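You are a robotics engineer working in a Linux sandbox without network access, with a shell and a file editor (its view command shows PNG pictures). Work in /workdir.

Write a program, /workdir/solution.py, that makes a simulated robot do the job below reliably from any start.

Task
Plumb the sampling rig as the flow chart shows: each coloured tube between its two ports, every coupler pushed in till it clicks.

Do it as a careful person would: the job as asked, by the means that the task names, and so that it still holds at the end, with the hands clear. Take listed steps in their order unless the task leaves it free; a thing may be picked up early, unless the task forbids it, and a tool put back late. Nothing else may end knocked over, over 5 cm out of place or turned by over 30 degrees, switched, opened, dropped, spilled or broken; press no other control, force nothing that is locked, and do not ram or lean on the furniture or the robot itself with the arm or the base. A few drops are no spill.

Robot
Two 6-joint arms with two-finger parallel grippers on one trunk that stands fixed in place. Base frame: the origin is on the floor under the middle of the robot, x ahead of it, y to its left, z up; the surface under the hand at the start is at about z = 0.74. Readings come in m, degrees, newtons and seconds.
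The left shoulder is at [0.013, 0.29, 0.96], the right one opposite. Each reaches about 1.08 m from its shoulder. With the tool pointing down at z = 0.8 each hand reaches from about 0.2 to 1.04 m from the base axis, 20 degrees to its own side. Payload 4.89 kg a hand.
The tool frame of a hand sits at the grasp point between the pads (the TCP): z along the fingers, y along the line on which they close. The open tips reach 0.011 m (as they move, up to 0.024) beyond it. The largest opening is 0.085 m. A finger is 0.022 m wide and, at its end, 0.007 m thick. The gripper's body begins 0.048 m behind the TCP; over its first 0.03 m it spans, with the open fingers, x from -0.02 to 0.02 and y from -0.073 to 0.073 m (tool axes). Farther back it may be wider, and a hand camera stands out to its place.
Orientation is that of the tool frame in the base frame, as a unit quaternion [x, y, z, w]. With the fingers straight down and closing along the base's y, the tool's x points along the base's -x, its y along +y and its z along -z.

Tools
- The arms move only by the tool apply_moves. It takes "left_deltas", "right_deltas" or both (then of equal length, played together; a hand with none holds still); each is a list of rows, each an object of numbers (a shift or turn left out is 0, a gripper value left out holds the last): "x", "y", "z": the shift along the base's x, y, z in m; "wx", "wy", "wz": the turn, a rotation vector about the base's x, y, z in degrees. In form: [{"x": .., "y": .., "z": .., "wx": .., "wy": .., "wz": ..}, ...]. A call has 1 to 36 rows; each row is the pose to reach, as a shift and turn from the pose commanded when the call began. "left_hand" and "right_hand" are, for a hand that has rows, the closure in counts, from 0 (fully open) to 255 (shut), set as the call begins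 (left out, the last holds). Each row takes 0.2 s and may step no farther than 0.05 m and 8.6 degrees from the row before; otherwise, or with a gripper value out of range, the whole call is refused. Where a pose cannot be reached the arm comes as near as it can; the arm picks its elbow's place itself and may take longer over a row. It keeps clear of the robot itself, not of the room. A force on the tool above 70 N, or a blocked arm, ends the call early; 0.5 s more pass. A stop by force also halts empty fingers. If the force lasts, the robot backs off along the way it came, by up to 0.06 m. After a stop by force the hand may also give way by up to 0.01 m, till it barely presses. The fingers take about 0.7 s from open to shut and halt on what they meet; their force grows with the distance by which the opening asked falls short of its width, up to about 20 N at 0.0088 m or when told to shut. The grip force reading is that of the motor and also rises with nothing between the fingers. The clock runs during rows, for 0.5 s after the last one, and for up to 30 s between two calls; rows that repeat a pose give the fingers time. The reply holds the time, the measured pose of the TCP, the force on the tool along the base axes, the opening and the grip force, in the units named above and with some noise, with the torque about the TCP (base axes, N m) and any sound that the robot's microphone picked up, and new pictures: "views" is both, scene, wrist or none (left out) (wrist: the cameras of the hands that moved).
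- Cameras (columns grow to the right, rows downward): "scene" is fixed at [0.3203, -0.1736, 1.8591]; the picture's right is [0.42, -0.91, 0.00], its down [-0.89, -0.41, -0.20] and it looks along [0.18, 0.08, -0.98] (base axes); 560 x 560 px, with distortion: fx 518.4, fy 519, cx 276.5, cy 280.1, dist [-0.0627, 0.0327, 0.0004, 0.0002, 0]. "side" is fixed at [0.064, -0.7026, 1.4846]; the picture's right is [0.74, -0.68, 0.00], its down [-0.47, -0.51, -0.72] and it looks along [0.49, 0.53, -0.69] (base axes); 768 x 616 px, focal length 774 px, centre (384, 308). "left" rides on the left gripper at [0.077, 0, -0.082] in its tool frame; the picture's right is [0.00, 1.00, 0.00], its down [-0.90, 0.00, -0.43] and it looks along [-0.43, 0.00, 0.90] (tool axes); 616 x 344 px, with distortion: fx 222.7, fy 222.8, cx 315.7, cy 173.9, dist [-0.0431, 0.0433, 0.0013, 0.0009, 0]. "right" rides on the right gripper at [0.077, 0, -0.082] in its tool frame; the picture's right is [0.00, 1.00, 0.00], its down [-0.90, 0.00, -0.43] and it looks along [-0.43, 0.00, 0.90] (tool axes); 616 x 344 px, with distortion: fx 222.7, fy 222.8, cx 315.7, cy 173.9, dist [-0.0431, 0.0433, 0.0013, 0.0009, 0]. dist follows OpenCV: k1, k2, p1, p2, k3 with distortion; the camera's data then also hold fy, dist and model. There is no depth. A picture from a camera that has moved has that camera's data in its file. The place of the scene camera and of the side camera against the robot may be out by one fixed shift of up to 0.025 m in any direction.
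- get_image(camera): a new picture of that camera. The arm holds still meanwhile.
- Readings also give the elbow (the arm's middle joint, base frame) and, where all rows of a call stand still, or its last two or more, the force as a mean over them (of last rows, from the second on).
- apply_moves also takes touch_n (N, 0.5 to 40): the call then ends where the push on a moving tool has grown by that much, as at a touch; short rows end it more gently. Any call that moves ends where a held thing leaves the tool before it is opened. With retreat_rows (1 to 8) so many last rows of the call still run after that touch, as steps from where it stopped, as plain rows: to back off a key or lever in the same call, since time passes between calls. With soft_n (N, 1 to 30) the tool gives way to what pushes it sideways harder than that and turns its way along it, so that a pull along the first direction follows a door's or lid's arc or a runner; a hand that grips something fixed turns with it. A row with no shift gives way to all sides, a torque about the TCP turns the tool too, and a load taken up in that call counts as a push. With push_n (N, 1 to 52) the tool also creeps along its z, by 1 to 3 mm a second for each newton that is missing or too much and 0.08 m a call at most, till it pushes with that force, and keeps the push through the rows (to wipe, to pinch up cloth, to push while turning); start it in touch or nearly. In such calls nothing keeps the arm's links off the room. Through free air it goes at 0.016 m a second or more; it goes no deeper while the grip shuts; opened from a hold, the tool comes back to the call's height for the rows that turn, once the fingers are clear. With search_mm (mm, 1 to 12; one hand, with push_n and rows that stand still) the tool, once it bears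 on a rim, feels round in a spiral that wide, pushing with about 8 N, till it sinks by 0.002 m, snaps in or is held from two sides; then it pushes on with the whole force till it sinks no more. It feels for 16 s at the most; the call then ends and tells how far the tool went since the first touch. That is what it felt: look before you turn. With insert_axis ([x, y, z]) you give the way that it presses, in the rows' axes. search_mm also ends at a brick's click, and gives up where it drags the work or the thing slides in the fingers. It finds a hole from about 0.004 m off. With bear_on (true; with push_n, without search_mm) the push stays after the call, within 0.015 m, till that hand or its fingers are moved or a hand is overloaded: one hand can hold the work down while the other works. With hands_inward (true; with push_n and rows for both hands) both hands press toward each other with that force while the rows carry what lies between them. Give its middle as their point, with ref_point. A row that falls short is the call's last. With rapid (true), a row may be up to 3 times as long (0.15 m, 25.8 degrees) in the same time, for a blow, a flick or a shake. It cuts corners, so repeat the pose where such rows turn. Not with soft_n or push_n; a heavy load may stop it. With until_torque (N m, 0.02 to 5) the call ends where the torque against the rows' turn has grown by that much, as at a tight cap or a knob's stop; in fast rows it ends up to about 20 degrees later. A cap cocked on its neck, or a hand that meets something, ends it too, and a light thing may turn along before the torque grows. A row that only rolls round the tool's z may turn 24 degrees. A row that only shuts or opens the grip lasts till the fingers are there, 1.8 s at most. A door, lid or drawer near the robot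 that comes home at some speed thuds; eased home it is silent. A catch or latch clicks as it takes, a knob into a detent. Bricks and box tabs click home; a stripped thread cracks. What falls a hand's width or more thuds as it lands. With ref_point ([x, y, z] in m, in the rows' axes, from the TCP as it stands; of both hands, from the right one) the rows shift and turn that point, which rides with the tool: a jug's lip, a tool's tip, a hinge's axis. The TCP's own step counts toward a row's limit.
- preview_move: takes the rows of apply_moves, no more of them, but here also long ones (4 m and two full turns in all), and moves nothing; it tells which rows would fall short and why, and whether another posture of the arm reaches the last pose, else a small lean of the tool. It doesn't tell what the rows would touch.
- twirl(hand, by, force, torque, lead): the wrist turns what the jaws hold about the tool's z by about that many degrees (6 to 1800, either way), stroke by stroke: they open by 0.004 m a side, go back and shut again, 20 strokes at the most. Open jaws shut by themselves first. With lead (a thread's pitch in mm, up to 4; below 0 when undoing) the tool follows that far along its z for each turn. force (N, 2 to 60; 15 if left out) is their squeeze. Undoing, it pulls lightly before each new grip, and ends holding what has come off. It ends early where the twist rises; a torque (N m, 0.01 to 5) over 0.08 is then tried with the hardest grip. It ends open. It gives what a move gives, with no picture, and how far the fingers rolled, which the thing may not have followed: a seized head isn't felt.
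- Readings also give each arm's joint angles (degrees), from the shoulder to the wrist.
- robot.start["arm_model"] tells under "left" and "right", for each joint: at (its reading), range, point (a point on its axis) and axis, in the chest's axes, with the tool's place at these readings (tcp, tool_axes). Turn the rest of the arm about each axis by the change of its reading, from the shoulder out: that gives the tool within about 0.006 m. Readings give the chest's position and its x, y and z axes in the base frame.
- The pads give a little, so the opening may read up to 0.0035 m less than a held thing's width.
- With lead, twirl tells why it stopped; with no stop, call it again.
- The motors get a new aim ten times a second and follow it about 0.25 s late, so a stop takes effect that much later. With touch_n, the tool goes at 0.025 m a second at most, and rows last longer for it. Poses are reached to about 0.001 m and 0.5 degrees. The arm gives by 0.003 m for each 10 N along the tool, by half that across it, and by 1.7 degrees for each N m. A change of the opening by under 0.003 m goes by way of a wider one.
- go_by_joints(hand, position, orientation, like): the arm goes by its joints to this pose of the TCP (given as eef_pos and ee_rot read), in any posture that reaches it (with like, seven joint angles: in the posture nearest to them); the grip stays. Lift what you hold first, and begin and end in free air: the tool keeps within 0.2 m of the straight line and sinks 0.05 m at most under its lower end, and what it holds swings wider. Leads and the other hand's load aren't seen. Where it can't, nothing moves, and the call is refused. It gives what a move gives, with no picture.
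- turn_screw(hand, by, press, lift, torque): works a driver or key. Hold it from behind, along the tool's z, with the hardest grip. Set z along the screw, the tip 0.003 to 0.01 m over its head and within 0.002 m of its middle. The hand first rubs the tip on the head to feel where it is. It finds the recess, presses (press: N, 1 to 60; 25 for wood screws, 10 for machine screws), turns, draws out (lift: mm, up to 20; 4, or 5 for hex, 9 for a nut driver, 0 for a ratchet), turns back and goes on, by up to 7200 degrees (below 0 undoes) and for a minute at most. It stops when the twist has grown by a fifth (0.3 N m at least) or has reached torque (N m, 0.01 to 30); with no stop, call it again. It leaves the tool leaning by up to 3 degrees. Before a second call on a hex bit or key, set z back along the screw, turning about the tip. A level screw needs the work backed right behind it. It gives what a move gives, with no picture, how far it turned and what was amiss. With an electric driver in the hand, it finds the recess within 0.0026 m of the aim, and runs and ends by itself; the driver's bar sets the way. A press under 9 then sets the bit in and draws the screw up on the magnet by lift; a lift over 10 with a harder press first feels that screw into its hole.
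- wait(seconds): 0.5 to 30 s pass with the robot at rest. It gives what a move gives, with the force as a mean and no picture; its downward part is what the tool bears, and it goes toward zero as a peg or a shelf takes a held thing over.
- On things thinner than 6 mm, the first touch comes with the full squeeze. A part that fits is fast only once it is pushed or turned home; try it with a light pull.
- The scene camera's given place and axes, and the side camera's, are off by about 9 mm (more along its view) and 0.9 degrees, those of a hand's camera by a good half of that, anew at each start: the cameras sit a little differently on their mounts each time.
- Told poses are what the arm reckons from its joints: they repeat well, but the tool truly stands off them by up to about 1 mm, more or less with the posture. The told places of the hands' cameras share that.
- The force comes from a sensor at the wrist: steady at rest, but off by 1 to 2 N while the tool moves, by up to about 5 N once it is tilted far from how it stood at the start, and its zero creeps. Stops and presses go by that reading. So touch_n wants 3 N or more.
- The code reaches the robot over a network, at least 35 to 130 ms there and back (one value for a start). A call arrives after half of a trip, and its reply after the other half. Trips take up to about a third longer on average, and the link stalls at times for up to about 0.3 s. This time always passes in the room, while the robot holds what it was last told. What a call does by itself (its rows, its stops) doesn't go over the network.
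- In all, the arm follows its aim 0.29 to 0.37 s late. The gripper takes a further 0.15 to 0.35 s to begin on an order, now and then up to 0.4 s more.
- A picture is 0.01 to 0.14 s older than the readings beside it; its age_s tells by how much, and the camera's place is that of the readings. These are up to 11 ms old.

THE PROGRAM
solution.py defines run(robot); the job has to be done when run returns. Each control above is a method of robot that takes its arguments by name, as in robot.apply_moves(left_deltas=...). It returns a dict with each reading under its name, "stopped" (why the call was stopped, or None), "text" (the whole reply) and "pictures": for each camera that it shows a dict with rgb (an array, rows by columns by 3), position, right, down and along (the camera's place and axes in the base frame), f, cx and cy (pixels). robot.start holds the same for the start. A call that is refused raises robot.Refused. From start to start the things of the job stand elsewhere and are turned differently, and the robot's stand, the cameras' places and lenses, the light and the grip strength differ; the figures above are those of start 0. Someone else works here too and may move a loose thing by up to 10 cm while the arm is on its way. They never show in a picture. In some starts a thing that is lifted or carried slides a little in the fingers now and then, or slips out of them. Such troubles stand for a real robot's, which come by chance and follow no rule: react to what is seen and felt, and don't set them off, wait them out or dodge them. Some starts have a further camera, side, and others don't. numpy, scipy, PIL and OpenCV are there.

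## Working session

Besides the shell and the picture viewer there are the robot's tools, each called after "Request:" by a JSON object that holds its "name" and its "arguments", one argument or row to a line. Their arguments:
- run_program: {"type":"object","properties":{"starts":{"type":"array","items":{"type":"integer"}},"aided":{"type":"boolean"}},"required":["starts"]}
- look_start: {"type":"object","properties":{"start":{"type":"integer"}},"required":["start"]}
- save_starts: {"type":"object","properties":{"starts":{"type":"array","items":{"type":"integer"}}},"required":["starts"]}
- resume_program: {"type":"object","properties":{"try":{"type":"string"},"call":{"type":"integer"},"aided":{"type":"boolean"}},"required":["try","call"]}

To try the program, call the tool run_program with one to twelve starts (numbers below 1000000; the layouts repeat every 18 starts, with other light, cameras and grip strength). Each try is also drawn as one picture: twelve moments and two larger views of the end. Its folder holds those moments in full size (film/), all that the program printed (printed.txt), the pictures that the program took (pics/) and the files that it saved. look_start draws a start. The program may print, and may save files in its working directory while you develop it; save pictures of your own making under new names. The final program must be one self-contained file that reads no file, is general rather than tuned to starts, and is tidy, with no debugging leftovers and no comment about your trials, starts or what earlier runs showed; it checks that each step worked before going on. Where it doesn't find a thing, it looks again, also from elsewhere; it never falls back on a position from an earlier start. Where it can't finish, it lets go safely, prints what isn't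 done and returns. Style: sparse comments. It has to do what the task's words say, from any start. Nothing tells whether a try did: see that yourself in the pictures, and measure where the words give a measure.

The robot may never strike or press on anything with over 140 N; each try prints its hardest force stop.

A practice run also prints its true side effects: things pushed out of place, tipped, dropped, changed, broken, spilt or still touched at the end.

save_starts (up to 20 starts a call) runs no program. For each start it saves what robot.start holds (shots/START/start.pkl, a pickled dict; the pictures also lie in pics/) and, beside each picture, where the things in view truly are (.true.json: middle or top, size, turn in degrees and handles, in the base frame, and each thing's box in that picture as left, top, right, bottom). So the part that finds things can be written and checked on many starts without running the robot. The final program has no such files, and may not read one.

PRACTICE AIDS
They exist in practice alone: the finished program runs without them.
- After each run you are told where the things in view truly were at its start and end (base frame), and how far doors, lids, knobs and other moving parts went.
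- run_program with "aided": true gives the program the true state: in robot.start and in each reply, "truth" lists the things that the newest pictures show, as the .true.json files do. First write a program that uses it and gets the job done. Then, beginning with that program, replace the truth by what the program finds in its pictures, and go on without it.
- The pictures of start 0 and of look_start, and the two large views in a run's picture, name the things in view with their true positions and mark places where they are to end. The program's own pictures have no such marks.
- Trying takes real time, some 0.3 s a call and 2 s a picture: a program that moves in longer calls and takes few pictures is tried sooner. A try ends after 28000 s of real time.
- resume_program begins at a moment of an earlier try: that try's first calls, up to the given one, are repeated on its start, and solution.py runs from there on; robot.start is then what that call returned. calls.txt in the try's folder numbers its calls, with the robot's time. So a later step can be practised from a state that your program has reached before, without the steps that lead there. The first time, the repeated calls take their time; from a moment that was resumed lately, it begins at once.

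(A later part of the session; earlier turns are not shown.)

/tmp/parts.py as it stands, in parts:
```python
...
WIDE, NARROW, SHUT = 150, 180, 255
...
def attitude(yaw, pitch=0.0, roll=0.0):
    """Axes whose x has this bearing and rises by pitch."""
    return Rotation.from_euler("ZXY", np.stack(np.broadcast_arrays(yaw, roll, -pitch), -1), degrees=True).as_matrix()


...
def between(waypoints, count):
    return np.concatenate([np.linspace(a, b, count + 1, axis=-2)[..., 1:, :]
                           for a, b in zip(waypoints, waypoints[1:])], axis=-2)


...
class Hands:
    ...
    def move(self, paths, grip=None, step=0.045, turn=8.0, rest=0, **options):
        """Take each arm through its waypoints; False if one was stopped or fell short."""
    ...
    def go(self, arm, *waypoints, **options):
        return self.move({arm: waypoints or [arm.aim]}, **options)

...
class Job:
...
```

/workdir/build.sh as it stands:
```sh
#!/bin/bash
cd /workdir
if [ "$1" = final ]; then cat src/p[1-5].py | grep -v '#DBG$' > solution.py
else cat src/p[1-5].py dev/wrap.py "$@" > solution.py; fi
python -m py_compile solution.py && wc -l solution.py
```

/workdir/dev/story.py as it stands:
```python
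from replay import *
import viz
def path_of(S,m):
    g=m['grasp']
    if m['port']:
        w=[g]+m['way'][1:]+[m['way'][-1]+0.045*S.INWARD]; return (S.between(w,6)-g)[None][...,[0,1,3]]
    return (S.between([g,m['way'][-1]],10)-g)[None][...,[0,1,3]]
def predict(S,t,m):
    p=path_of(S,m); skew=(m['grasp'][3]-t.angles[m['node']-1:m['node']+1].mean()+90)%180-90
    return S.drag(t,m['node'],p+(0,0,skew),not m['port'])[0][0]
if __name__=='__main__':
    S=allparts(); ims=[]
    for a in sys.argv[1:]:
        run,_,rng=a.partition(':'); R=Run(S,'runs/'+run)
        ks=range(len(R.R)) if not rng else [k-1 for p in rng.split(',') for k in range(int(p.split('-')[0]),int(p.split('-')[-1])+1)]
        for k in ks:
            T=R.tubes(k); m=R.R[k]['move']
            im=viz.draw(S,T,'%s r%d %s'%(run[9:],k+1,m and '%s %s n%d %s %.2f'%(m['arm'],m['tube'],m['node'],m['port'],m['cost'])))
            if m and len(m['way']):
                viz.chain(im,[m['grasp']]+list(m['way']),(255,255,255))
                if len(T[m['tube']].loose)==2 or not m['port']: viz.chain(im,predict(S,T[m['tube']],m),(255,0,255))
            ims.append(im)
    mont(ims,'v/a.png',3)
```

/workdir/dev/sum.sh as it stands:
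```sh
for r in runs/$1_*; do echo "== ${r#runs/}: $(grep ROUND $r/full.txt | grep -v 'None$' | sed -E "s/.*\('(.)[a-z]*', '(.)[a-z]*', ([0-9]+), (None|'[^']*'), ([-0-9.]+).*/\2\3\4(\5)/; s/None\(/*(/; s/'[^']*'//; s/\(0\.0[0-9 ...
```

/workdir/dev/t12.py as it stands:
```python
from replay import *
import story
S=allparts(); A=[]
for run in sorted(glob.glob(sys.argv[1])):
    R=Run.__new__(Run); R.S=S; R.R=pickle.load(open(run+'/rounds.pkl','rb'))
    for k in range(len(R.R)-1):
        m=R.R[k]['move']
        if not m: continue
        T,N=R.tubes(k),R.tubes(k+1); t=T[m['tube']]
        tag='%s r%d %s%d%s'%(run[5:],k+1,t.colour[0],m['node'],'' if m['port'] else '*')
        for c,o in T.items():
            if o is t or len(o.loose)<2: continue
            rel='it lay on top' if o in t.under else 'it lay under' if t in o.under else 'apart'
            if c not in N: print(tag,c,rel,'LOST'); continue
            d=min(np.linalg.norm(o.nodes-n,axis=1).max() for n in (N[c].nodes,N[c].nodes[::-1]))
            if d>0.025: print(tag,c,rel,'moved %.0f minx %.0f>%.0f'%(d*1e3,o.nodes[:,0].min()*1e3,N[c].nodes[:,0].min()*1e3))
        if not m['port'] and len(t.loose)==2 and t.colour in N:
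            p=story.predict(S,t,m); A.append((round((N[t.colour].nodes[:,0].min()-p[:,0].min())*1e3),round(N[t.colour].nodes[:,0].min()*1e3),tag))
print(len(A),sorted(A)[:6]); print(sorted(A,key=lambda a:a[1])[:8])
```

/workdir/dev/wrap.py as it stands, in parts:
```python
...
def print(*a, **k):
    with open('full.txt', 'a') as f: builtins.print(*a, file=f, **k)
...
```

Request:
{"name": "run_program", "arguments": {
  "starts": [71,66,67,57,62,63,64,65,70,61,56,59]
}}

```text
start 71: the program ran to its end; ended at 414 s after 267 calls; force stops 0; side effects: none; picture: runs/010_start71/film.png
truly, at the start (base frame, m): blue tube middle [0.39, 0.266, 0.743]; blue tube coupler middle [0.398, 0.429, 0.747], turned 5.0 degrees; blue tube coupler middle [0.395, 0.103, 0.747], turned 3.0 degrees; green tube middle [0.563, 0.23, 0.743]; green tube coupler middle [0.606, 0.387, 0.747], turned -9.0 degrees; green tube coupler middle [0.534, 0.069, 0.747], turned -9.0 degrees; yellow tube middle [0.462, -0.144, 0.743]; yellow tube coupler middle [0.494, 0.017, 0.747], turned 3.0 degrees; yellow tube coupler middle [0.448, -0.306, 0.747], turned 10.0 degrees; red tube middle [0.492, -0.118, 0.745]; red tube coupler middle [0.42, 0.026, 0.747], turned -57.0 degrees; red tube coupler middle [0.523, -0.276, 0.747], turned 16.0 degrees; flow chart middle [0.905, 0.022, 0.873], turned -86.0 degrees
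truly, at the end (base frame, m): blue tube middle [0.531, 0.236, 0.777]; blue tube coupler middle [0.613, 0.312, 0.785], turned 53.0 degrees; blue tube coupler middle [0.613, 0.16, 0.785], turned -73.0 degrees; green tube middle [0.529, 0.148, 0.774]; green tube coupler middle [0.613, 0.22, 0.785], turned -90.0 degrees; green tube coupler middle [0.613, 0.08, 0.785], turned -74.0 degrees; yellow tube middle [0.529, -0.05, 0.776]; yellow tube coupler middle [0.613, 0.02, 0.785], turned -98.0 degrees; yellow tube coupler middle [0.614, -0.12, 0.785], turned -48.0 degrees; red tube middle [0.53, -0.136, 0.778]; red tube coupler middle [0.613, -0.06, 0.785], turned -110.0 degrees; red tube coupler middle [0.613, -0.212, 0.785], turned 30.0 degrees
All four tubes are plugged in. rounds 10 failed 0 cpu 62

start 66: the program ran to its end; ended at 481 s after 304 calls; force stops 0; side effects: none; picture: runs/010_start66/film.png
truly, at the start (base frame, m): blue tube middle [0.476, 0.356, 0.745]; blue tube coupler middle [0.459, 0.51, 0.747], turned 2.0 degrees; blue tube coupler middle [0.571, 0.235, 0.747], turned -35.0 degrees; green tube middle [0.496, 0.29, 0.743]; green tube coupler middle [0.538, 0.447, 0.747], turned -7.0 degrees; green tube coupler middle [0.473, 0.129, 0.747], turned -3.0 degrees; yellow tube middle [0.537, -0.189, 0.743]; yellow tube coupler middle [0.566, -0.029, 0.747], turned -9.0 degrees; yellow tube coupler middle [0.495, -0.347, 0.747], turned -9.0 degrees; red tube middle [0.432, -0.154, 0.743]; red tube coupler middle [0.421, 0.009, 0.747], turned 5.0 degrees; red tube coupler middle [0.429, -0.317, 0.747], turned 6.0 degrees; flow chart middle [0.864, 0.073, 0.873], turned -77.0 degrees
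truly, at the end (base frame, m): blue tube middle [0.531, 0.236, 0.778]; blue tube coupler middle [0.613, 0.312, 0.785], turned -109.0 degrees; blue tube coupler middle [0.613, 0.16, 0.785], turned 65.0 degrees; green tube middle [0.53, 0.151, 0.775]; green tube coupler middle [0.613, 0.22, 0.785], turned -93.0 degrees; green tube coupler middle [0.614, 0.08, 0.785], turned -66.0 degrees; yellow tube middle [0.529, -0.051, 0.774]; yellow tube coupler middle [0.613, 0.02, 0.785], turned 127.0 degrees; yellow tube coupler middle [0.613, -0.12, 0.785], turned -175.0 degrees; red tube middle [0.53, -0.135, 0.776]; red tube coupler middle [0.613, -0.06, 0.785], turned -137.0 degrees; red tube coupler middle [0.613, -0.212, 0.784], turned -155.0 degrees
All four tubes are plugged in. rounds 12 failed 0 cpu 72

start 67: the program ran to its end; ended at 451 s after 286 calls; force stops 0; side effects: none; picture: runs/010_start67/film.png
truly, at the start (base frame, m): blue tube middle [0.406, 0.057, 0.743]; blue tube coupler middle [0.416, 0.219, 0.747], turned 4.0 degrees; blue tube coupler middle [0.409, -0.106, 0.747], turned 2.0 degrees; green tube middle [0.61, 0.147, 0.743]; green tube coupler middle [0.571, 0.305, 0.747], turned 20.0 degrees; green tube coupler middle [0.662, -0.008, 0.747], turned 20.0 degrees; yellow tube middle [0.639, -0.28, 0.743]; yellow tube coupler middle [0.575, -0.13, 0.747], turned 27.0 degrees; yellow tube coupler middle [0.691, -0.435, 0.747], turned 25.0 degrees; red tube middle [0.568, -0.359, 0.744]; red tube coupler middle [0.621, -0.205, 0.752], turned 33.0 degrees; red tube coupler middle [0.505, -0.51, 0.747], turned -12.0 degrees; flow chart middle [0.907, 0.024, 0.873], turned -102.0 degrees
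truly, at the end (base frame, m): blue tube middle [0.581, 0.136, 0.779]; blue tube coupler middle [0.662, 0.212, 0.785], turned 107.0 degrees; blue tube coupler middle [0.664, 0.06, 0.785], turned -15.0 degrees; green tube middle [0.579, 0.052, 0.775]; green tube coupler middle [0.664, 0.12, 0.785], turned 158.0 degrees; green tube coupler middle [0.663, -0.02, 0.785], turned -89.0 degrees; yellow tube middle [0.579, -0.15, 0.774]; yellow tube coupler middle [0.663, -0.08, 0.785], turned 15.0 degrees; yellow tube coupler middle [0.663, -0.22, 0.785], turned -101.0 degrees; red tube middle [0.582, -0.236, 0.775]; red tube coupler middle [0.663, -0.16, 0.785], turned 90.0 degrees; red tube coupler middle [0.663, -0.312, 0.784], turned 90.0 degrees
All four tubes are plugged in. rounds 11 failed 0 cpu 71

start 57: the program ran to its end; ended at 555 s after 346 calls; force stops 0; side effects: none; picture: runs/010_start57/film.png
truly, at the start (base frame, m): blue tube middle [0.564, 0.252, 0.743]; blue tube coupler middle [0.534, 0.413, 0.747], turned 18.0 degrees; blue tube coupler middle [0.606, 0.095, 0.747], turned 16.0 degrees; green tube middle [0.556, 0.141, 0.745]; green tube coupler middle [0.588, 0.301, 0.747], turned -99.0 degrees; green tube coupler middle [0.543, -0.021, 0.747], turned 8.0 degrees; yellow tube middle [0.621, -0.343, 0.743]; yellow tube coupler middle [0.596, -0.182, 0.747], turned 10.0 degrees; yellow tube coupler middle [0.628, -0.506, 0.747], turned 4.0 degrees; red tube middle [0.595, -0.394, 0.745]; red tube coupler middle [0.657, -0.243, 0.747], turned -114.0 degrees; red tube coupler middle [0.526, -0.542, 0.747], turned -12.0 degrees
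truly, at the end (base frame, m): blue tube middle [0.581, 0.136, 0.777]; blue tube coupler middle [0.663, 0.212, 0.785], turned 27.0 degrees; blue tube coupler middle [0.664, 0.06, 0.785], turned -86.0 degrees; green tube middle [0.58, 0.05, 0.775]; green tube coupler middle [0.663, 0.121, 0.785], turned -92.0 degrees; green tube coupler middle [0.663, -0.02, 0.785], turned 73.0 degrees; yellow tube middle [0.579, -0.149, 0.774]; yellow tube coupler middle [0.664, -0.08, 0.785], turned 25.0 degrees; yellow tube coupler middle [0.663, -0.22, 0.785], turned -118.0 degrees; red tube middle [0.581, -0.236, 0.778]; red tube coupler middle [0.663, -0.16, 0.785], turned 91.0 degrees; red tube coupler middle [0.663, -0.312, 0.785], turned 90.0 degrees
All four tubes are plugged in. rounds 14 failed 0 cpu 90

start 62: the program ran to its end; ended at 421 s after 265 calls; force stops 0; side effects: none; picture: runs/010_start62/film.png
truly, at the start (base frame, m): blue tube middle [0.527, 0.15, 0.743]; blue tube coupler middle [0.535, 0.313, 0.747], turned 4.0 degrees; blue tube coupler middle [0.531, -0.013, 0.747], turned 3.0 degrees; green tube middle [0.356, 0.055, 0.743]; green tube coupler middle [0.368, 0.218, 0.747], turned 2.0 degrees; green tube coupler middle [0.358, -0.108, 0.747], turned 2.0 degrees; yellow tube middle [0.381, -0.196, 0.743]; yellow tube coupler middle [0.377, -0.033, 0.747], turned 3.0 degrees; yellow tube coupler middle [0.372, -0.359, 0.747], turned 3.0 degrees; red tube middle [0.474, -0.32, 0.743]; red tube coupler middle [0.523, -0.164, 0.747], turned -16.0 degrees; red tube coupler middle [0.412, -0.471, 0.747], turned -16.0 degrees
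truly, at the end (base frame, m): blue tube middle [0.531, 0.139, 0.774]; blue tube coupler middle [0.613, 0.212, 0.785], turned -47.0 degrees; blue tube coupler middle [0.613, 0.06, 0.785], turned -91.0 degrees; green tube middle [0.529, 0.05, 0.776]; green tube coupler middle [0.613, 0.12, 0.785], turned 53.0 degrees; green tube coupler middle [0.614, -0.02, 0.784], turned -151.0 degrees; yellow tube middle [0.529, -0.15, 0.778]; yellow tube coupler middle [0.613, -0.08, 0.785], turned 91.0 degrees; yellow tube coupler middle [0.614, -0.22, 0.785], turned -15.0 degrees; red tube middle [0.53, -0.236, 0.776]; red tube coupler middle [0.612, -0.16, 0.785], turned -89.0 degrees; red tube coupler middle [0.613, -0.312, 0.785], turned -78.0 degrees
All four tubes are plugged in. rounds 10 failed 0 cpu 57

start 63: the program ran to its end; ended at 478 s after 285 calls; force stops 0; side effects: none; picture: runs/010_start63/film.png
truly, at the start (base frame, m): blue tube middle [0.431, 0.315, 0.745]; blue tube coupler middle [0.436, 0.478, 0.747], turned 5.0 degrees; blue tube coupler middle [0.454, 0.155, 0.747], turned -1.0 degrees; green tube middle [0.422, 0.247, 0.743]; green tube coupler middle [0.482, 0.398, 0.747], turned -15.0 degrees; green tube coupler middle [0.391, 0.088, 0.747], turned -1.0 degrees; yellow tube middle [0.471, -0.278, 0.743]; yellow tube coupler middle [0.435, -0.119, 0.747], turned 14.0 degrees; yellow tube coupler middle [0.493, -0.44, 0.747], turned 14.0 degrees; red tube middle [0.358, -0.225, 0.743]; red tube coupler middle [0.314, -0.068, 0.747], turned 17.0 degrees; red tube coupler middle [0.388, -0.386, 0.747], turned 17.0 degrees; sealed tubing carton middle [0.925, 0.43, 0.77], turned -83.0 degrees; flow chart middle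 [0.819, 0.009, 0.873], turned -80.0 degrees
truly, at the end (base frame, m): blue tube middle [0.431, 0.186, 0.778]; blue tube coupler middle [0.514, 0.262, 0.785], turned -93.0 degrees; blue tube coupler middle [0.514, 0.11, 0.785], turned 69.0 degrees; green tube middle [0.43, 0.1, 0.775]; green tube coupler middle [0.514, 0.17, 0.785], turned -108.0 degrees; green tube coupler middle [0.513, 0.03, 0.785], turned -94.0 degrees; yellow tube middle [0.429, -0.1, 0.776]; yellow tube coupler middle [0.514, -0.03, 0.785], turned -126.0 degrees; yellow tube coupler middle [0.514, -0.17, 0.785], turned 33.0 degrees; red tube middle [0.431, -0.185, 0.779]; red tube coupler middle [0.513, -0.11, 0.785], turned 125.0 degrees; red tube coupler middle [0.514, -0.262, 0.785], turned -69.0 degrees
All four tubes are plugged in. rounds 11 failed 0 cpu 75

start 64: the program ran to its end; ended at 471 s after 305 calls; force stops 0; side effects: none; picture: runs/010_start64/film.png
truly, at the start (base frame, m): blue tube middle [0.338, 0.27, 0.743]; blue tube coupler middle [0.338, 0.433, 0.747], turned 7.0 degrees; blue tube coupler middle [0.35, 0.107, 0.747], turned 6.0 degrees; green tube middle [0.481, 0.213, 0.743]; green tube coupler middle [0.475, 0.376, 0.747], turned 8.0 degrees; green tube coupler middle [0.501, 0.051, 0.747], turned 8.0 degrees; yellow tube middle [0.417, -0.251, 0.743]; yellow tube coupler middle [0.468, -0.097, 0.747], turned -16.0 degrees; yellow tube coupler middle [0.353, -0.401, 0.747], turned -16.0 degrees; red tube middle [0.39, -0.208, 0.745]; red tube coupler middle [0.34, -0.052, 0.747], turned 27.0 degrees; red tube coupler middle [0.443, -0.362, 0.747], turned -63.0 degrees; flow chart middle [0.764, -0.03, 0.873], turned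 -78.0 degrees
truly, at the end (base frame, m): blue tube middle [0.431, 0.187, 0.777]; blue tube coupler middle [0.513, 0.262, 0.785], turned -88.0 degrees; blue tube coupler middle [0.513, 0.11, 0.785], turned 80.0 degrees; green tube middle [0.429, 0.102, 0.773]; green tube coupler middle [0.513, 0.17, 0.785], turned -14.0 degrees; green tube coupler middle [0.513, 0.03, 0.785], turned -90.0 degrees; yellow tube middle [0.429, -0.099, 0.775]; yellow tube coupler middle [0.513, -0.03, 0.785], turned 128.0 degrees; yellow tube coupler middle [0.514, -0.17, 0.785], turned 141.0 degrees; red tube middle [0.43, -0.186, 0.778]; red tube coupler middle [0.513, -0.11, 0.785], turned -113.0 degrees; red tube coupler middle [0.513, -0.262, 0.785], turned -21.0 degrees
All four tubes are plugged in. rounds 12 failed 0 cpu 72

start 65: the program ran to its end; ended at 441 s after 287 calls; force stops 0; side effects: none; picture: runs/010_start65/film.png
truly, at the start (base frame, m): blue tube middle [0.294, 0.193, 0.743]; blue tube coupler middle [0.298, 0.356, 0.747], turned 6.0 degrees; blue tube coupler middle [0.304, 0.03, 0.747], turned 5.0 degrees; green tube middle [0.456, 0.09, 0.743]; green tube coupler middle [0.441, 0.252, 0.747], turned 12.0 degrees; green tube coupler middle [0.485, -0.071, 0.747], turned 11.0 degrees; yellow tube middle [0.547, -0.126, 0.743]; yellow tube coupler middle [0.55, 0.037, 0.747], turned 0.0 degrees; yellow tube coupler middle [0.532, -0.288, 0.747], turned 0.0 degrees; red tube middle [0.336, -0.161, 0.743]; red tube coupler middle [0.35, 0.002, 0.747], turned -4.0 degrees; red tube coupler middle [0.308, -0.322, 0.747], turned -3.0 degrees
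truly, at the end (base frame, m): blue tube middle [0.481, 0.186, 0.776]; blue tube coupler middle [0.562, 0.262, 0.784], turned 7.0 degrees; blue tube coupler middle [0.563, 0.11, 0.785], turned -54.0 degrees; green tube middle [0.48, 0.1, 0.773]; green tube coupler middle [0.564, 0.17, 0.785], turned 55.0 degrees; green tube coupler middle [0.563, 0.03, 0.785], turned -95.0 degrees; yellow tube middle [0.479, -0.1, 0.776]; yellow tube coupler middle [0.563, -0.03, 0.785], turned 97.0 degrees; yellow tube coupler middle [0.563, -0.17, 0.785], turned 35.0 degrees; red tube middle [0.48, -0.186, 0.778]; red tube coupler middle [0.563, -0.11, 0.785], turned -113.0 degrees; red tube coupler middle [0.563, -0.262, 0.785], turned -77.0 degrees
All four tubes are plugged in. rounds 11 failed 0 cpu 64

start 70: the program ran to its end; ended at 380 s after 246 calls; force stops 0; side effects: none; picture: runs/010_start70/film.png
truly, at the start (base frame, m): blue tube middle [0.481, 0.246, 0.743]; blue tube coupler middle [0.469, 0.409, 0.747], turned 11.0 degrees; blue tube coupler middle [0.506, 0.085, 0.747], turned 10.0 degrees; green tube middle [0.434, 0.164, 0.743]; green tube coupler middle [0.429, 0.327, 0.747], turned 8.0 degrees; green tube coupler middle [0.452, 0.002, 0.747], turned 8.0 degrees; yellow tube middle [0.569, -0.144, 0.743]; yellow tube coupler middle [0.515, 0.01, 0.747], turned 20.0 degrees; yellow tube coupler middle [0.61, -0.302, 0.747], turned 20.0 degrees; red tube middle [0.442, -0.245, 0.743]; red tube coupler middle [0.418, -0.084, 0.747], turned 10.0 degrees; red tube coupler middle [0.452, -0.408, 0.747], turned 10.0 degrees
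truly, at the end (base frame, m): blue tube middle [0.531, 0.137, 0.778]; blue tube coupler middle [0.613, 0.212, 0.785], turned 107.0 degrees; blue tube coupler middle [0.613, 0.06, 0.785], turned -88.0 degrees; green tube middle [0.529, 0.05, 0.774]; green tube coupler middle [0.613, 0.12, 0.785], turned -95.0 degrees; green tube coupler middle [0.613, -0.02, 0.785], turned 179.0 degrees; yellow tube middle [0.529, -0.149, 0.775]; yellow tube coupler middle [0.614, -0.08, 0.785], turned -168.0 degrees; yellow tube coupler middle [0.613, -0.22, 0.784], turned -158.0 degrees; red tube middle [0.53, -0.236, 0.778]; red tube coupler middle [0.613, -0.16, 0.785], turned 157.0 degrees; red tube coupler middle [0.613, -0.312, 0.785], turned -84.0 degrees
All four tubes are plugged in. rounds 9 failed 0 cpu 50

start 61: the program ran to its end; ended at 417 s after 265 calls; force stops 0; side effects: none; picture: runs/010_start61/film.png
truly, at the start (base frame, m): blue tube middle [0.308, 0.155, 0.743]; blue tube coupler middle [0.335, 0.316, 0.747], turned -2.0 degrees; blue tube coupler middle [0.293, -0.008, 0.747], turned -4.0 degrees; green tube middle [0.478, 0.149, 0.743]; green tube coupler middle [0.455, 0.31, 0.747], turned 14.0 degrees; green tube coupler middle [0.514, -0.011, 0.747], turned 14.0 degrees; yellow tube middle [0.384, -0.2, 0.743]; yellow tube coupler middle [0.375, -0.037, 0.747], turned 4.0 degrees; yellow tube coupler middle [0.379, -0.363, 0.747], turned 4.0 degrees; red tube middle [0.43, -0.307, 0.743]; red tube coupler middle [0.481, -0.151, 0.747], turned -17.0 degrees; red tube coupler middle [0.367, -0.457, 0.747], turned -16.0 degrees; flow chart middle [0.847, 0.036, 0.873], turned -82.0 degrees
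truly, at the end (base frame, m): blue tube middle [0.431, 0.136, 0.777]; blue tube coupler middle [0.514, 0.212, 0.785], turned -92.0 degrees; blue tube coupler middle [0.514, 0.06, 0.785], turned -106.0 degrees; green tube middle [0.43, 0.051, 0.773]; green tube coupler middle [0.514, 0.12, 0.785], turned 14.0 degrees; green tube coupler middle [0.513, -0.02, 0.785], turned -91.0 degrees; yellow tube middle [0.429, -0.15, 0.775]; yellow tube coupler middle [0.513, -0.08, 0.785], turned 142.0 degrees; yellow tube coupler middle [0.513, -0.22, 0.785], turned -7.0 degrees; red tube middle [0.43, -0.236, 0.777]; red tube coupler middle [0.513, -0.16, 0.785], turned 102.0 degrees; red tube coupler middle [0.513, -0.312, 0.784], turned 173.0 degrees
All four tubes are plugged in. rounds 10 failed 0 cpu 62

start 56: the program ran to its end; ended at 372 s after 246 calls; force stops 0; side effects: none; picture: runs/010_start56/film.png
truly, at the start (base frame, m): blue tube middle [0.338, 0.236, 0.743]; blue tube coupler middle [0.357, 0.398, 0.747], turned 0.0 degrees; blue tube coupler middle [0.332, 0.073, 0.747], turned -1.0 degrees; green tube middle [0.518, 0.222, 0.743]; green tube coupler middle [0.527, 0.385, 0.747], turned 3.0 degrees; green tube coupler middle [0.523, 0.059, 0.747], turned 3.0 degrees; yellow tube middle [0.453, -0.161, 0.743]; yellow tube coupler middle [0.449, 0.003, 0.747], turned 0.0 degrees; yellow tube coupler middle [0.469, -0.323, 0.747], turned 19.0 degrees; red tube middle [0.393, -0.277, 0.743]; red tube coupler middle [0.332, -0.126, 0.747], turned 21.0 degrees; red tube coupler middle [0.443, -0.432, 0.747], turned 23.0 degrees
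truly, at the end (base frame, m): blue tube middle [0.481, 0.187, 0.778]; blue tube coupler middle [0.563, 0.262, 0.785], turned -95.0 degrees; blue tube coupler middle [0.563, 0.11, 0.785], turned -74.0 degrees; green tube middle [0.48, 0.101, 0.775]; green tube coupler middle [0.564, 0.17, 0.785], turned 156.0 degrees; green tube coupler middle [0.563, 0.03, 0.785], turned -89.0 degrees; yellow tube middle [0.479, -0.1, 0.776]; yellow tube coupler middle [0.564, -0.03, 0.785], turned -104.0 degrees; yellow tube coupler middle [0.564, -0.17, 0.785], turned 100.0 degrees; red tube middle [0.48, -0.186, 0.778]; red tube coupler middle [0.563, -0.11, 0.785], turned 154.0 degrees; red tube coupler middle [0.564, -0.262, 0.785], turned -100.0 degrees
All four tubes are plugged in. rounds 9 failed 0 cpu 55

start 59: the program ran to its end; ended at 499 s after 303 calls; force stops 0; side effects: none; picture: runs/010_start59/film.png
truly, at the start (base frame, m): blue tube middle [0.332, 0.308, 0.743]; blue tube coupler middle [0.368, 0.467, 0.747], turned -6.0 degrees; blue tube coupler middle [0.307, 0.147, 0.747], turned -7.0 degrees; green tube middle [0.477, 0.287, 0.743]; green tube coupler middle [0.432, 0.444, 0.747], turned 22.0 degrees; green tube coupler middle [0.535, 0.135, 0.747], turned 22.0 degrees; yellow tube middle [0.56, -0.219, 0.743]; yellow tube coupler middle [0.553, -0.056, 0.747], turned 9.0 degrees; yellow tube coupler middle [0.561, -0.383, 0.747], turned 13.0 degrees; red tube middle [0.383, -0.037, 0.743]; red tube coupler middle [0.401, 0.125, 0.747], turned -5.0 degrees; red tube coupler middle [0.353, -0.197, 0.747], turned -4.0 degrees; flow chart middle [0.782, -0.003, 0.873], turned -100.0 degrees; sealed tubing carton middle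 [0.975, 0.48, 0.77], turned -83.0 degrees
truly, at the end (base frame, m): blue tube middle [0.481, 0.236, 0.776]; blue tube coupler middle [0.563, 0.312, 0.785], turned -91.0 degrees; blue tube coupler middle [0.563, 0.16, 0.785], turned -157.0 degrees; green tube middle [0.479, 0.149, 0.773]; green tube coupler middle [0.563, 0.22, 0.785], turned -89.0 degrees; green tube coupler middle [0.563, 0.08, 0.785], turned -158.0 degrees; yellow tube middle [0.48, -0.049, 0.775]; yellow tube coupler middle [0.564, 0.02, 0.785], turned -104.0 degrees; yellow tube coupler middle [0.563, -0.12, 0.785], turned -180.0 degrees; red tube middle [0.48, -0.136, 0.777]; red tube coupler middle [0.563, -0.06, 0.785], turned 73.0 degrees; red tube coupler middle [0.563, -0.212, 0.785], turned 3.0 degrees
All four tubes are plugged in. rounds 12 failed 0 cpu 76
```

```bash
cd /workdir && bash dev/sum.sh 010; python dev/t12.py 'runs/010*'
```

```text
== 010_start56: y17 y1 r1 r17 g1(1.24) g17 b17 b1  snaps 8 second 0 search 2
== 010_start57: r10*(-2.4) r6*(-2.24) g1*(-4.94) y1 r14*(-3.88) y17 r17 r1 g17 g1 b1(1.23) b10*(-5.28) b17  snaps 8 second 0 search 0
== 010_start59: y17(1.22) g1*(-2.56) y1 r17 r1 g17(0.21) b1*(-4.09) b17*(-4.65) g1 b17 b1  snaps 8 second 0 search 1
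== 010_start61: r17*(-3.42) y1 y17 r1(0.22) r17 g1(1.76) g17(0.18) b17 b1  snaps 8 second 0 search 0
== 010_start62: r17 r1 b1 b17 g1(2.72) y17*(-4.89) g17 y1 y17  snaps 8 second 0 search 0
== 010_start63: b17*(-3.75) y17 g8*(-3.9) y1 r1 r17 g1(0.56) g17 b17 b1  snaps 8 second 0 search 3
== 010_start64: r17*(-2.48) g1(0.2) g17 b17 b1 y17(2.09) y3*(-2.17) r17*(-4.69) y1 r1 r17  snaps 8 second 0 search 0
== 010_start65: g1 g17 b17(0.52) b1 y17*(-6.19) y1 r1*(-3.98) y17 r17 r1  snaps 8 second 0 search 1
== 010_start66: b17*(-2.84) g17 g1(0.27) b17 b1 y17(1.59) y4*(-4.02) r17*(-2.64) y1 r1 r17  snaps 8 second 0 search 1
== 010_start67: r17*(-3.83) y1(1.08) r4*(-2.24) y17 r1 r17 g1(1.57) g17(0.14) b1(0.36) b17  snaps 8 second 0 search 2
== 010_start70: y1(0.27) y17 r1 r17 g17 g1 b1(0.41) b17(0.14)  snaps 8 second 0 search 1
== 010_start71: r17*(-3.63) y17 y1 r17 r1 g17(0.2) g1 b1 b17  snaps 8 second 0 search 0
010_start57 r1 r10* yellow it lay under moved 57 minx -81>-111
20 [(-36, -158, '010_start63 r3 g8*'), (-26, -269, '010_start57 r1 r10*'), (-12, -261, '010_start57 r2 r6*'), (-12, -210, '010_start59 r7 b1*'), (-9, -204, '010_start64 r1 r17*'), (-8, -268, '010_start57 r5 r14*')]
[(-26, -269, '010_start57 r1 r10*'), (-8, -268, '010_start57 r5 r14*'), (-12, -261, '010_start57 r2 r6*'), (2, -249, '010_start65 r7 r1*'), (-1, -244, '010_start71 r1 r17*'), (0, -240, '010_start62 r6 y17*'), (3, -238, '010_start59 r8 b17*'), (5, -234, '010_start67 r1 r17*')]
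```

```bash
cd /workdir && cat > dev/faults.py <<'E'

_rng = np.random.default_rng(0)
_budget = [5]
def _chance(p):
    if _budget[0] > 0 and _rng.random() < p:
        _budget[0] -= 1
        return True
_carry, _line_up, _pick, _run2 = Job.carry, Job.line_up, Job.pick, run
def carry(self, arm, move):
    if move.way and _chance(0.25):
        way = list(between(move.way + ([move.way[-1] + np.r_[0.011, 0, -0.023, 0, 0, 0]] if move.port else []), 3))
        k = _rng.integers(1, len(way) + 1)
        self.hands.go(arm, move.way[0], *way[:k], step=0.02, turn=7)
        self.hands.go(arm, grip=NARROW, rest=2)
        self.hands.go(arm, grip=SHUT, rest=1)
        print("  INJECT drop", k, len(way), arm.opening)
        return False
    return _carry(self, arm, move)
def line_up(self, arm, colour, port):
    pose = _line_up(self, arm, colour, port)
    if _chance(0.15):
        print("  INJECT refuse")
        return None
    return pose
def pick(self, arm, grasp, bare):
    if not bare and _chance(0.2):
        off = [(0, 0, 0.0035), (0.006, 0, 0), (-0.006, 0, 0), (0.004, 0, 0.003), (0, 0, 0.005)][_rng.integers(5)]
        print("  INJECT offset", off)
        grasp = np.r_[grasp[:3] + attitude(grasp[3]) @ off, grasp[3:]]
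    return _pick(self, arm, grasp, bare)
Job.carry, Job.line_up, Job.pick = carry, line_up, pick
def run(robot):
    global _rng
    _rng = np.random.default_rng(int(np.asarray(robot.start["pictures"]["left"]["rgb"]).sum()))
    _run2(robot)
E
sed -i 's/CARELESS|/CARELESS|INJECT|/' dev/sum.sh; ./build.sh dev/faults.py
```

```text
1173 solution.py
```

Request:
{"name": "run_program", "arguments": {
  "starts": [0,8,12,1,4,7,14,15],
  "aided": true
}}

```text
start 0: the program ran to its end; ended at 528 s after 333 calls; force stops 0; side effects: none; picture: runs/011_start0/film.png
truly, at the start (base frame, m): blue tube middle [0.449, 0.186, 0.743]; blue tube coupler middle [0.414, 0.346, 0.747], turned 20.0 degrees; blue tube coupler middle [0.497, 0.03, 0.747], turned 18.0 degrees; green tube middle [0.556, -0.013, 0.743]; green tube coupler middle [0.559, 0.15, 0.747], turned 5.0 degrees; green tube coupler middle [0.566, -0.176, 0.747], turned 5.0 degrees; yellow tube middle [0.644, -0.382, 0.743]; yellow tube coupler middle [0.648, -0.219, 0.747], turned 0.0 degrees; yellow tube coupler middle [0.628, -0.544, 0.747], turned 0.0 degrees; red tube middle [0.496, -0.385, 0.743]; red tube coupler middle [0.485, -0.222, 0.747], turned 5.0 degrees; red tube coupler middle [0.494, -0.548, 0.747], turned 6.0 degrees
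truly, at the end (base frame, m): blue tube middle [0.581, 0.086, 0.777]; blue tube coupler middle [0.663, 0.162, 0.785], turned -99.0 degrees; blue tube coupler middle [0.663, 0.01, 0.785], turned -166.0 degrees; green tube middle [0.58, 0.0, 0.774]; green tube coupler middle [0.664, 0.07, 0.785], turned 59.0 degrees; green tube coupler middle [0.663, -0.07, 0.785], turned -91.0 degrees; yellow tube middle [0.579, -0.2, 0.774]; yellow tube coupler middle [0.663, -0.13, 0.784], turned 20.0 degrees; yellow tube coupler middle [0.664, -0.27, 0.785], turned 59.0 degrees; red tube middle [0.58, -0.287, 0.777]; red tube coupler middle [0.662, -0.21, 0.785], turned -143.0 degrees; red tube coupler middle [0.664, -0.362, 0.785], turned 116.0 degrees
All four tubes are plugged in. rounds 13 failed 3 cpu 74

start 8: the program ran to its end; ended at 497 s after 328 calls; force stops 0; side effects: none; picture: runs/011_start8/film.png
truly, at the start (base frame, m): blue tube middle [0.527, 0.15, 0.743]; blue tube coupler middle [0.535, 0.313, 0.747], turned 4.0 degrees; blue tube coupler middle [0.531, -0.013, 0.747], turned 3.0 degrees; green tube middle [0.356, 0.055, 0.743]; green tube coupler middle [0.368, 0.218, 0.747], turned 2.0 degrees; green tube coupler middle [0.358, -0.108, 0.747], turned 2.0 degrees; yellow tube middle [0.381, -0.196, 0.743]; yellow tube coupler middle [0.377, -0.033, 0.747], turned 3.0 degrees; yellow tube coupler middle [0.372, -0.359, 0.747], turned 3.0 degrees; red tube middle [0.474, -0.32, 0.743]; red tube coupler middle [0.523, -0.164, 0.747], turned -16.0 degrees; red tube coupler middle [0.412, -0.471, 0.747], turned -16.0 degrees
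truly, at the end (base frame, m): blue tube middle [0.532, 0.138, 0.773]; blue tube coupler middle [0.614, 0.212, 0.785], turned -2.0 degrees; blue tube coupler middle [0.613, 0.06, 0.785], turned -90.0 degrees; green tube middle [0.529, 0.05, 0.776]; green tube coupler middle [0.612, 0.12, 0.785], turned 54.0 degrees; green tube coupler middle [0.613, -0.02, 0.785], turned 70.0 degrees; yellow tube middle [0.529, -0.15, 0.778]; yellow tube coupler middle [0.613, -0.08, 0.785], turned -77.0 degrees; yellow tube coupler middle [0.614, -0.22, 0.785], turned 104.0 degrees; red tube middle [0.531, -0.236, 0.776]; red tube coupler middle [0.614, -0.16, 0.785], turned -111.0 degrees; red tube coupler middle [0.613, -0.312, 0.785], turned -44.0 degrees
All four tubes are plugged in. rounds 13 failed 3 cpu 74

start 12: the program ran to its end; ended at 650 s after 440 calls; force stops 0; side effects: sr blue tube a on the floor; sr blue tube b on the floor; picture: runs/011_start12/film.png
truly, at the start (base frame, m): blue tube middle [0.476, 0.356, 0.745]; blue tube coupler middle [0.459, 0.51, 0.747], turned 2.0 degrees; blue tube coupler middle [0.571, 0.235, 0.747], turned -35.0 degrees; green tube middle [0.496, 0.29, 0.743]; green tube coupler middle [0.538, 0.447, 0.747], turned -7.0 degrees; green tube coupler middle [0.473, 0.129, 0.747], turned -3.0 degrees; yellow tube middle [0.537, -0.189, 0.743]; yellow tube coupler middle [0.566, -0.029, 0.747], turned -9.0 degrees; yellow tube coupler middle [0.495, -0.347, 0.747], turned -9.0 degrees; red tube middle [0.432, -0.154, 0.743]; red tube coupler middle [0.421, 0.009, 0.747], turned 5.0 degrees; red tube coupler middle [0.429, -0.317, 0.747], turned 6.0 degrees
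truly, at the end (base frame, m): blue tube middle [0.156, 0.323, 0.003]; blue tube coupler middle [0.296, 0.239, 0.007], turned -112.0 degrees; blue tube coupler middle [0.009, 0.395, 0.007], turned -112.0 degrees; green tube middle [0.529, 0.149, 0.774]; green tube coupler middle [0.613, 0.22, 0.785], turned -88.0 degrees; green tube coupler middle [0.613, 0.08, 0.785], turned 159.0 degrees; yellow tube middle [0.529, -0.051, 0.773]; yellow tube coupler middle [0.613, 0.02, 0.785], turned 3.0 degrees; yellow tube coupler middle [0.613, -0.12, 0.785], turned 111.0 degrees; red tube middle [0.53, -0.135, 0.777]; red tube coupler middle [0.614, -0.06, 0.785], turned -17.0 degrees; red tube coupler middle [0.613, -0.212, 0.785], turned -84.0 degrees; flow chart middle [0.864, 0.073, 0.873], turned -77.0 degrees
Not done: blue tube to sample OUT, blue tube to sensor IN rounds 16 failed 4 cpu 149

start 1: the program ran to its end; ended at 616 s after 375 calls; force stops 0; side effects: none; picture: runs/011_start1/film.png
truly, at the start (base frame, m): blue tube middle [0.441, 0.319, 0.743]; blue tube coupler middle [0.439, 0.482, 0.747], turned 8.0 degrees; blue tube coupler middle [0.456, 0.156, 0.747], turned 7.0 degrees; green tube middle [0.567, 0.359, 0.743]; green tube coupler middle [0.511, 0.512, 0.747], turned 26.0 degrees; green tube coupler middle [0.636, 0.211, 0.747], turned 26.0 degrees; yellow tube middle [0.579, -0.088, 0.743]; yellow tube coupler middle [0.512, 0.061, 0.747], turned 25.0 degrees; yellow tube coupler middle [0.633, -0.242, 0.747], turned 25.0 degrees; red tube middle [0.469, -0.18, 0.743]; red tube coupler middle [0.482, -0.017, 0.747], turned -3.0 degrees; red tube coupler middle [0.443, -0.341, 0.747], turned -3.0 degrees
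truly, at the end (base frame, m): blue tube middle [0.582, 0.285, 0.777]; blue tube coupler middle [0.664, 0.362, 0.785], turned -87.0 degrees; blue tube coupler middle [0.664, 0.21, 0.785], turned -89.0 degrees; green tube middle [0.579, 0.202, 0.774]; green tube coupler middle [0.664, 0.27, 0.785], turned 152.0 degrees; green tube coupler middle [0.663, 0.13, 0.785], turned -90.0 degrees; yellow tube middle [0.579, 0.0, 0.776]; yellow tube coupler middle [0.664, 0.07, 0.785], turned 108.0 degrees; yellow tube coupler middle [0.663, -0.07, 0.785], turned -86.0 degrees; red tube middle [0.58, -0.087, 0.778]; red tube coupler middle [0.663, -0.01, 0.785], turned -65.0 degrees; red tube coupler middle [0.663, -0.162, 0.785], turned 44.0 degrees
All four tubes are plugged in. rounds 15 failed 4 cpu 92

start 4: the program ran to its end; ended at 621 s after 397 calls; force stops 0; side effects: none; picture: runs/011_start4/film.png
truly, at the start (base frame, m): blue tube middle [0.43, 0.318, 0.743]; blue tube coupler middle [0.377, 0.472, 0.747], turned 26.0 degrees; blue tube coupler middle [0.494, 0.168, 0.747], turned 25.0 degrees; green tube middle [0.512, 0.262, 0.743]; green tube coupler middle [0.479, 0.422, 0.747], turned 18.0 degrees; green tube coupler middle [0.557, 0.105, 0.747], turned 17.0 degrees; yellow tube middle [0.387, -0.128, 0.743]; yellow tube coupler middle [0.357, 0.032, 0.747], turned 12.0 degrees; yellow tube coupler middle [0.404, -0.291, 0.747], turned 12.0 degrees; red tube middle [0.478, -0.258, 0.743]; red tube coupler middle [0.485, -0.095, 0.747], turned -2.0 degrees; red tube coupler middle [0.457, -0.42, 0.747], turned -1.0 degrees; flow chart middle [0.82, -0.008, 0.873], turned -86.0 degrees
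truly, at the end (base frame, m): blue tube middle [0.481, 0.187, 0.775]; blue tube coupler middle [0.563, 0.262, 0.785], turned -92.0 degrees; blue tube coupler middle [0.563, 0.11, 0.785], turned 72.0 degrees; green tube middle [0.479, 0.101, 0.778]; green tube coupler middle [0.564, 0.17, 0.785], turned -96.0 degrees; green tube coupler middle [0.564, 0.03, 0.785], turned -25.0 degrees; yellow tube middle [0.479, -0.1, 0.779]; yellow tube coupler middle [0.562, -0.03, 0.785], turned 130.0 degrees; yellow tube coupler middle [0.564, -0.17, 0.785], turned -7.0 degrees; red tube middle [0.481, -0.186, 0.776]; red tube coupler middle [0.563, -0.11, 0.785], turned -87.0 degrees; red tube coupler middle [0.564, -0.262, 0.785], turned -6.0 degrees
All four tubes are plugged in. rounds 16 failed 5 cpu 96

start 7: the program ran to its end; ended at 614 s after 402 calls; force stops 0; side effects: none; picture: runs/011_start7/film.png
truly, at the start (base frame, m): blue tube middle [0.308, 0.155, 0.743]; blue tube coupler middle [0.335, 0.316, 0.747], turned -2.0 degrees; blue tube coupler middle [0.293, -0.008, 0.747], turned -4.0 degrees; green tube middle [0.478, 0.149, 0.743]; green tube coupler middle [0.455, 0.31, 0.747], turned 14.0 degrees; green tube coupler middle [0.514, -0.011, 0.747], turned 14.0 degrees; yellow tube middle [0.384, -0.2, 0.743]; yellow tube coupler middle [0.375, -0.037, 0.747], turned 4.0 degrees; yellow tube coupler middle [0.379, -0.363, 0.747], turned 4.0 degrees; red tube middle [0.43, -0.307, 0.743]; red tube coupler middle [0.481, -0.151, 0.747], turned -17.0 degrees; red tube coupler middle [0.367, -0.457, 0.747], turned -16.0 degrees; flow chart middle [0.847, 0.036, 0.873], turned -82.0 degrees; sealed tubing carton middle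 [0.925, 0.38, 0.77], turned -83.0 degrees
truly, at the end (base frame, m): blue tube middle [0.431, 0.136, 0.777]; blue tube coupler middle [0.514, 0.212, 0.785], turned -89.0 degrees; blue tube coupler middle [0.514, 0.06, 0.785], turned -41.0 degrees; green tube middle [0.429, 0.049, 0.774]; green tube coupler middle [0.513, 0.12, 0.785], turned -2.0 degrees; green tube coupler middle [0.513, -0.02, 0.785], turned -97.0 degrees; yellow tube middle [0.43, -0.149, 0.774]; yellow tube coupler middle [0.513, -0.08, 0.785], turned -83.0 degrees; yellow tube coupler middle [0.514, -0.22, 0.785], turned -93.0 degrees; red tube middle [0.432, -0.238, 0.774]; red tube coupler middle [0.513, -0.16, 0.785], turned 90.0 degrees; red tube coupler middle [0.513, -0.312, 0.785], turned 91.0 degrees
All four tubes are plugged in. rounds 16 failed 4 cpu 96

start 14: the program ran to its end; ended at 499 s after 333 calls; force stops 0; side effects: none; picture: runs/011_start14/film.png
truly, at the start (base frame, m): blue tube middle [0.483, 0.315, 0.743]; blue tube coupler middle [0.497, 0.477, 0.747], turned 3.0 degrees; blue tube coupler middle [0.483, 0.152, 0.747], turned 1.0 degrees; green tube middle [0.581, 0.233, 0.743]; green tube coupler middle [0.535, 0.39, 0.747], turned 22.0 degrees; green tube coupler middle [0.639, 0.081, 0.747], turned 22.0 degrees; yellow tube middle [0.64, -0.265, 0.743]; yellow tube coupler middle [0.589, -0.11, 0.747], turned 19.0 degrees; yellow tube coupler middle [0.678, -0.424, 0.747], turned 19.0 degrees; red tube middle [0.444, -0.23, 0.743]; red tube coupler middle [0.417, -0.069, 0.747], turned 11.0 degrees; red tube coupler middle [0.458, -0.392, 0.747], turned 11.0 degrees; flow chart middle [0.9, 0.047, 0.873], turned -107.0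 degrees
truly, at the end (base frame, m): blue tube middle [0.581, 0.187, 0.778]; blue tube coupler middle [0.663, 0.262, 0.785], turned -98.0 degrees; blue tube coupler middle [0.664, 0.11, 0.785], turned -44.0 degrees; green tube middle [0.579, 0.101, 0.774]; green tube coupler middle [0.663, 0.17, 0.785], turned -7.0 degrees; green tube coupler middle [0.663, 0.03, 0.785], turned -89.0 degrees; yellow tube middle [0.579, -0.1, 0.774]; yellow tube coupler middle [0.663, -0.03, 0.785], turned 24.0 degrees; yellow tube coupler middle [0.663, -0.17, 0.785], turned -94.0 degrees; red tube middle [0.582, -0.186, 0.776]; red tube coupler middle [0.664, -0.11, 0.785], turned 91.0 degrees; red tube coupler middle [0.663, -0.262, 0.785], turned 90.0 degrees
All four tubes are plugged in. rounds 13 failed 4 cpu 67

start 15: the program ran to its end; ended at 567 s after 352 calls; force stops 0; side effects: none; picture: runs/011_start15/film.png
truly, at the start (base frame, m): blue tube middle [0.462, 0.219, 0.743]; blue tube coupler middle [0.497, 0.378, 0.747], turned -5.0 degrees; blue tube coupler middle [0.44, 0.057, 0.747], turned -7.0 degrees; green tube middle [0.587, 0.294, 0.743]; green tube coupler middle [0.639, 0.449, 0.747], turned -12.0 degrees; green tube coupler middle [0.548, 0.136, 0.747], turned -12.0 degrees; yellow tube middle [0.624, -0.123, 0.743]; yellow tube coupler middle [0.614, 0.04, 0.747], turned 5.0 degrees; yellow tube coupler middle [0.62, -0.286, 0.747], turned 5.0 degrees; red tube middle [0.436, -0.237, 0.743]; red tube coupler middle [0.426, -0.074, 0.747], turned 5.0 degrees; red tube coupler middle [0.433, -0.4, 0.747], turned 5.0 degrees
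truly, at the end (base frame, m): blue tube middle [0.581, 0.187, 0.776]; blue tube coupler middle [0.664, 0.262, 0.785], turned -103.0 degrees; blue tube coupler middle [0.664, 0.11, 0.785], turned -108.0 degrees; green tube middle [0.579, 0.101, 0.778]; green tube coupler middle [0.663, 0.17, 0.785], turned -95.0 degrees; green tube coupler middle [0.663, 0.03, 0.785], turned -64.0 degrees; yellow tube middle [0.579, -0.1, 0.775]; yellow tube coupler middle [0.664, -0.03, 0.785], turned -94.0 degrees; yellow tube coupler middle [0.663, -0.17, 0.785], turned -121.0 degrees; red tube middle [0.58, -0.186, 0.778]; red tube coupler middle [0.663, -0.11, 0.785], turned -47.0 degrees; red tube coupler middle [0.663, -0.262, 0.785], turned -58.0 degrees
All four tubes are plugged in. rounds 14 failed 3 cpu 85
```

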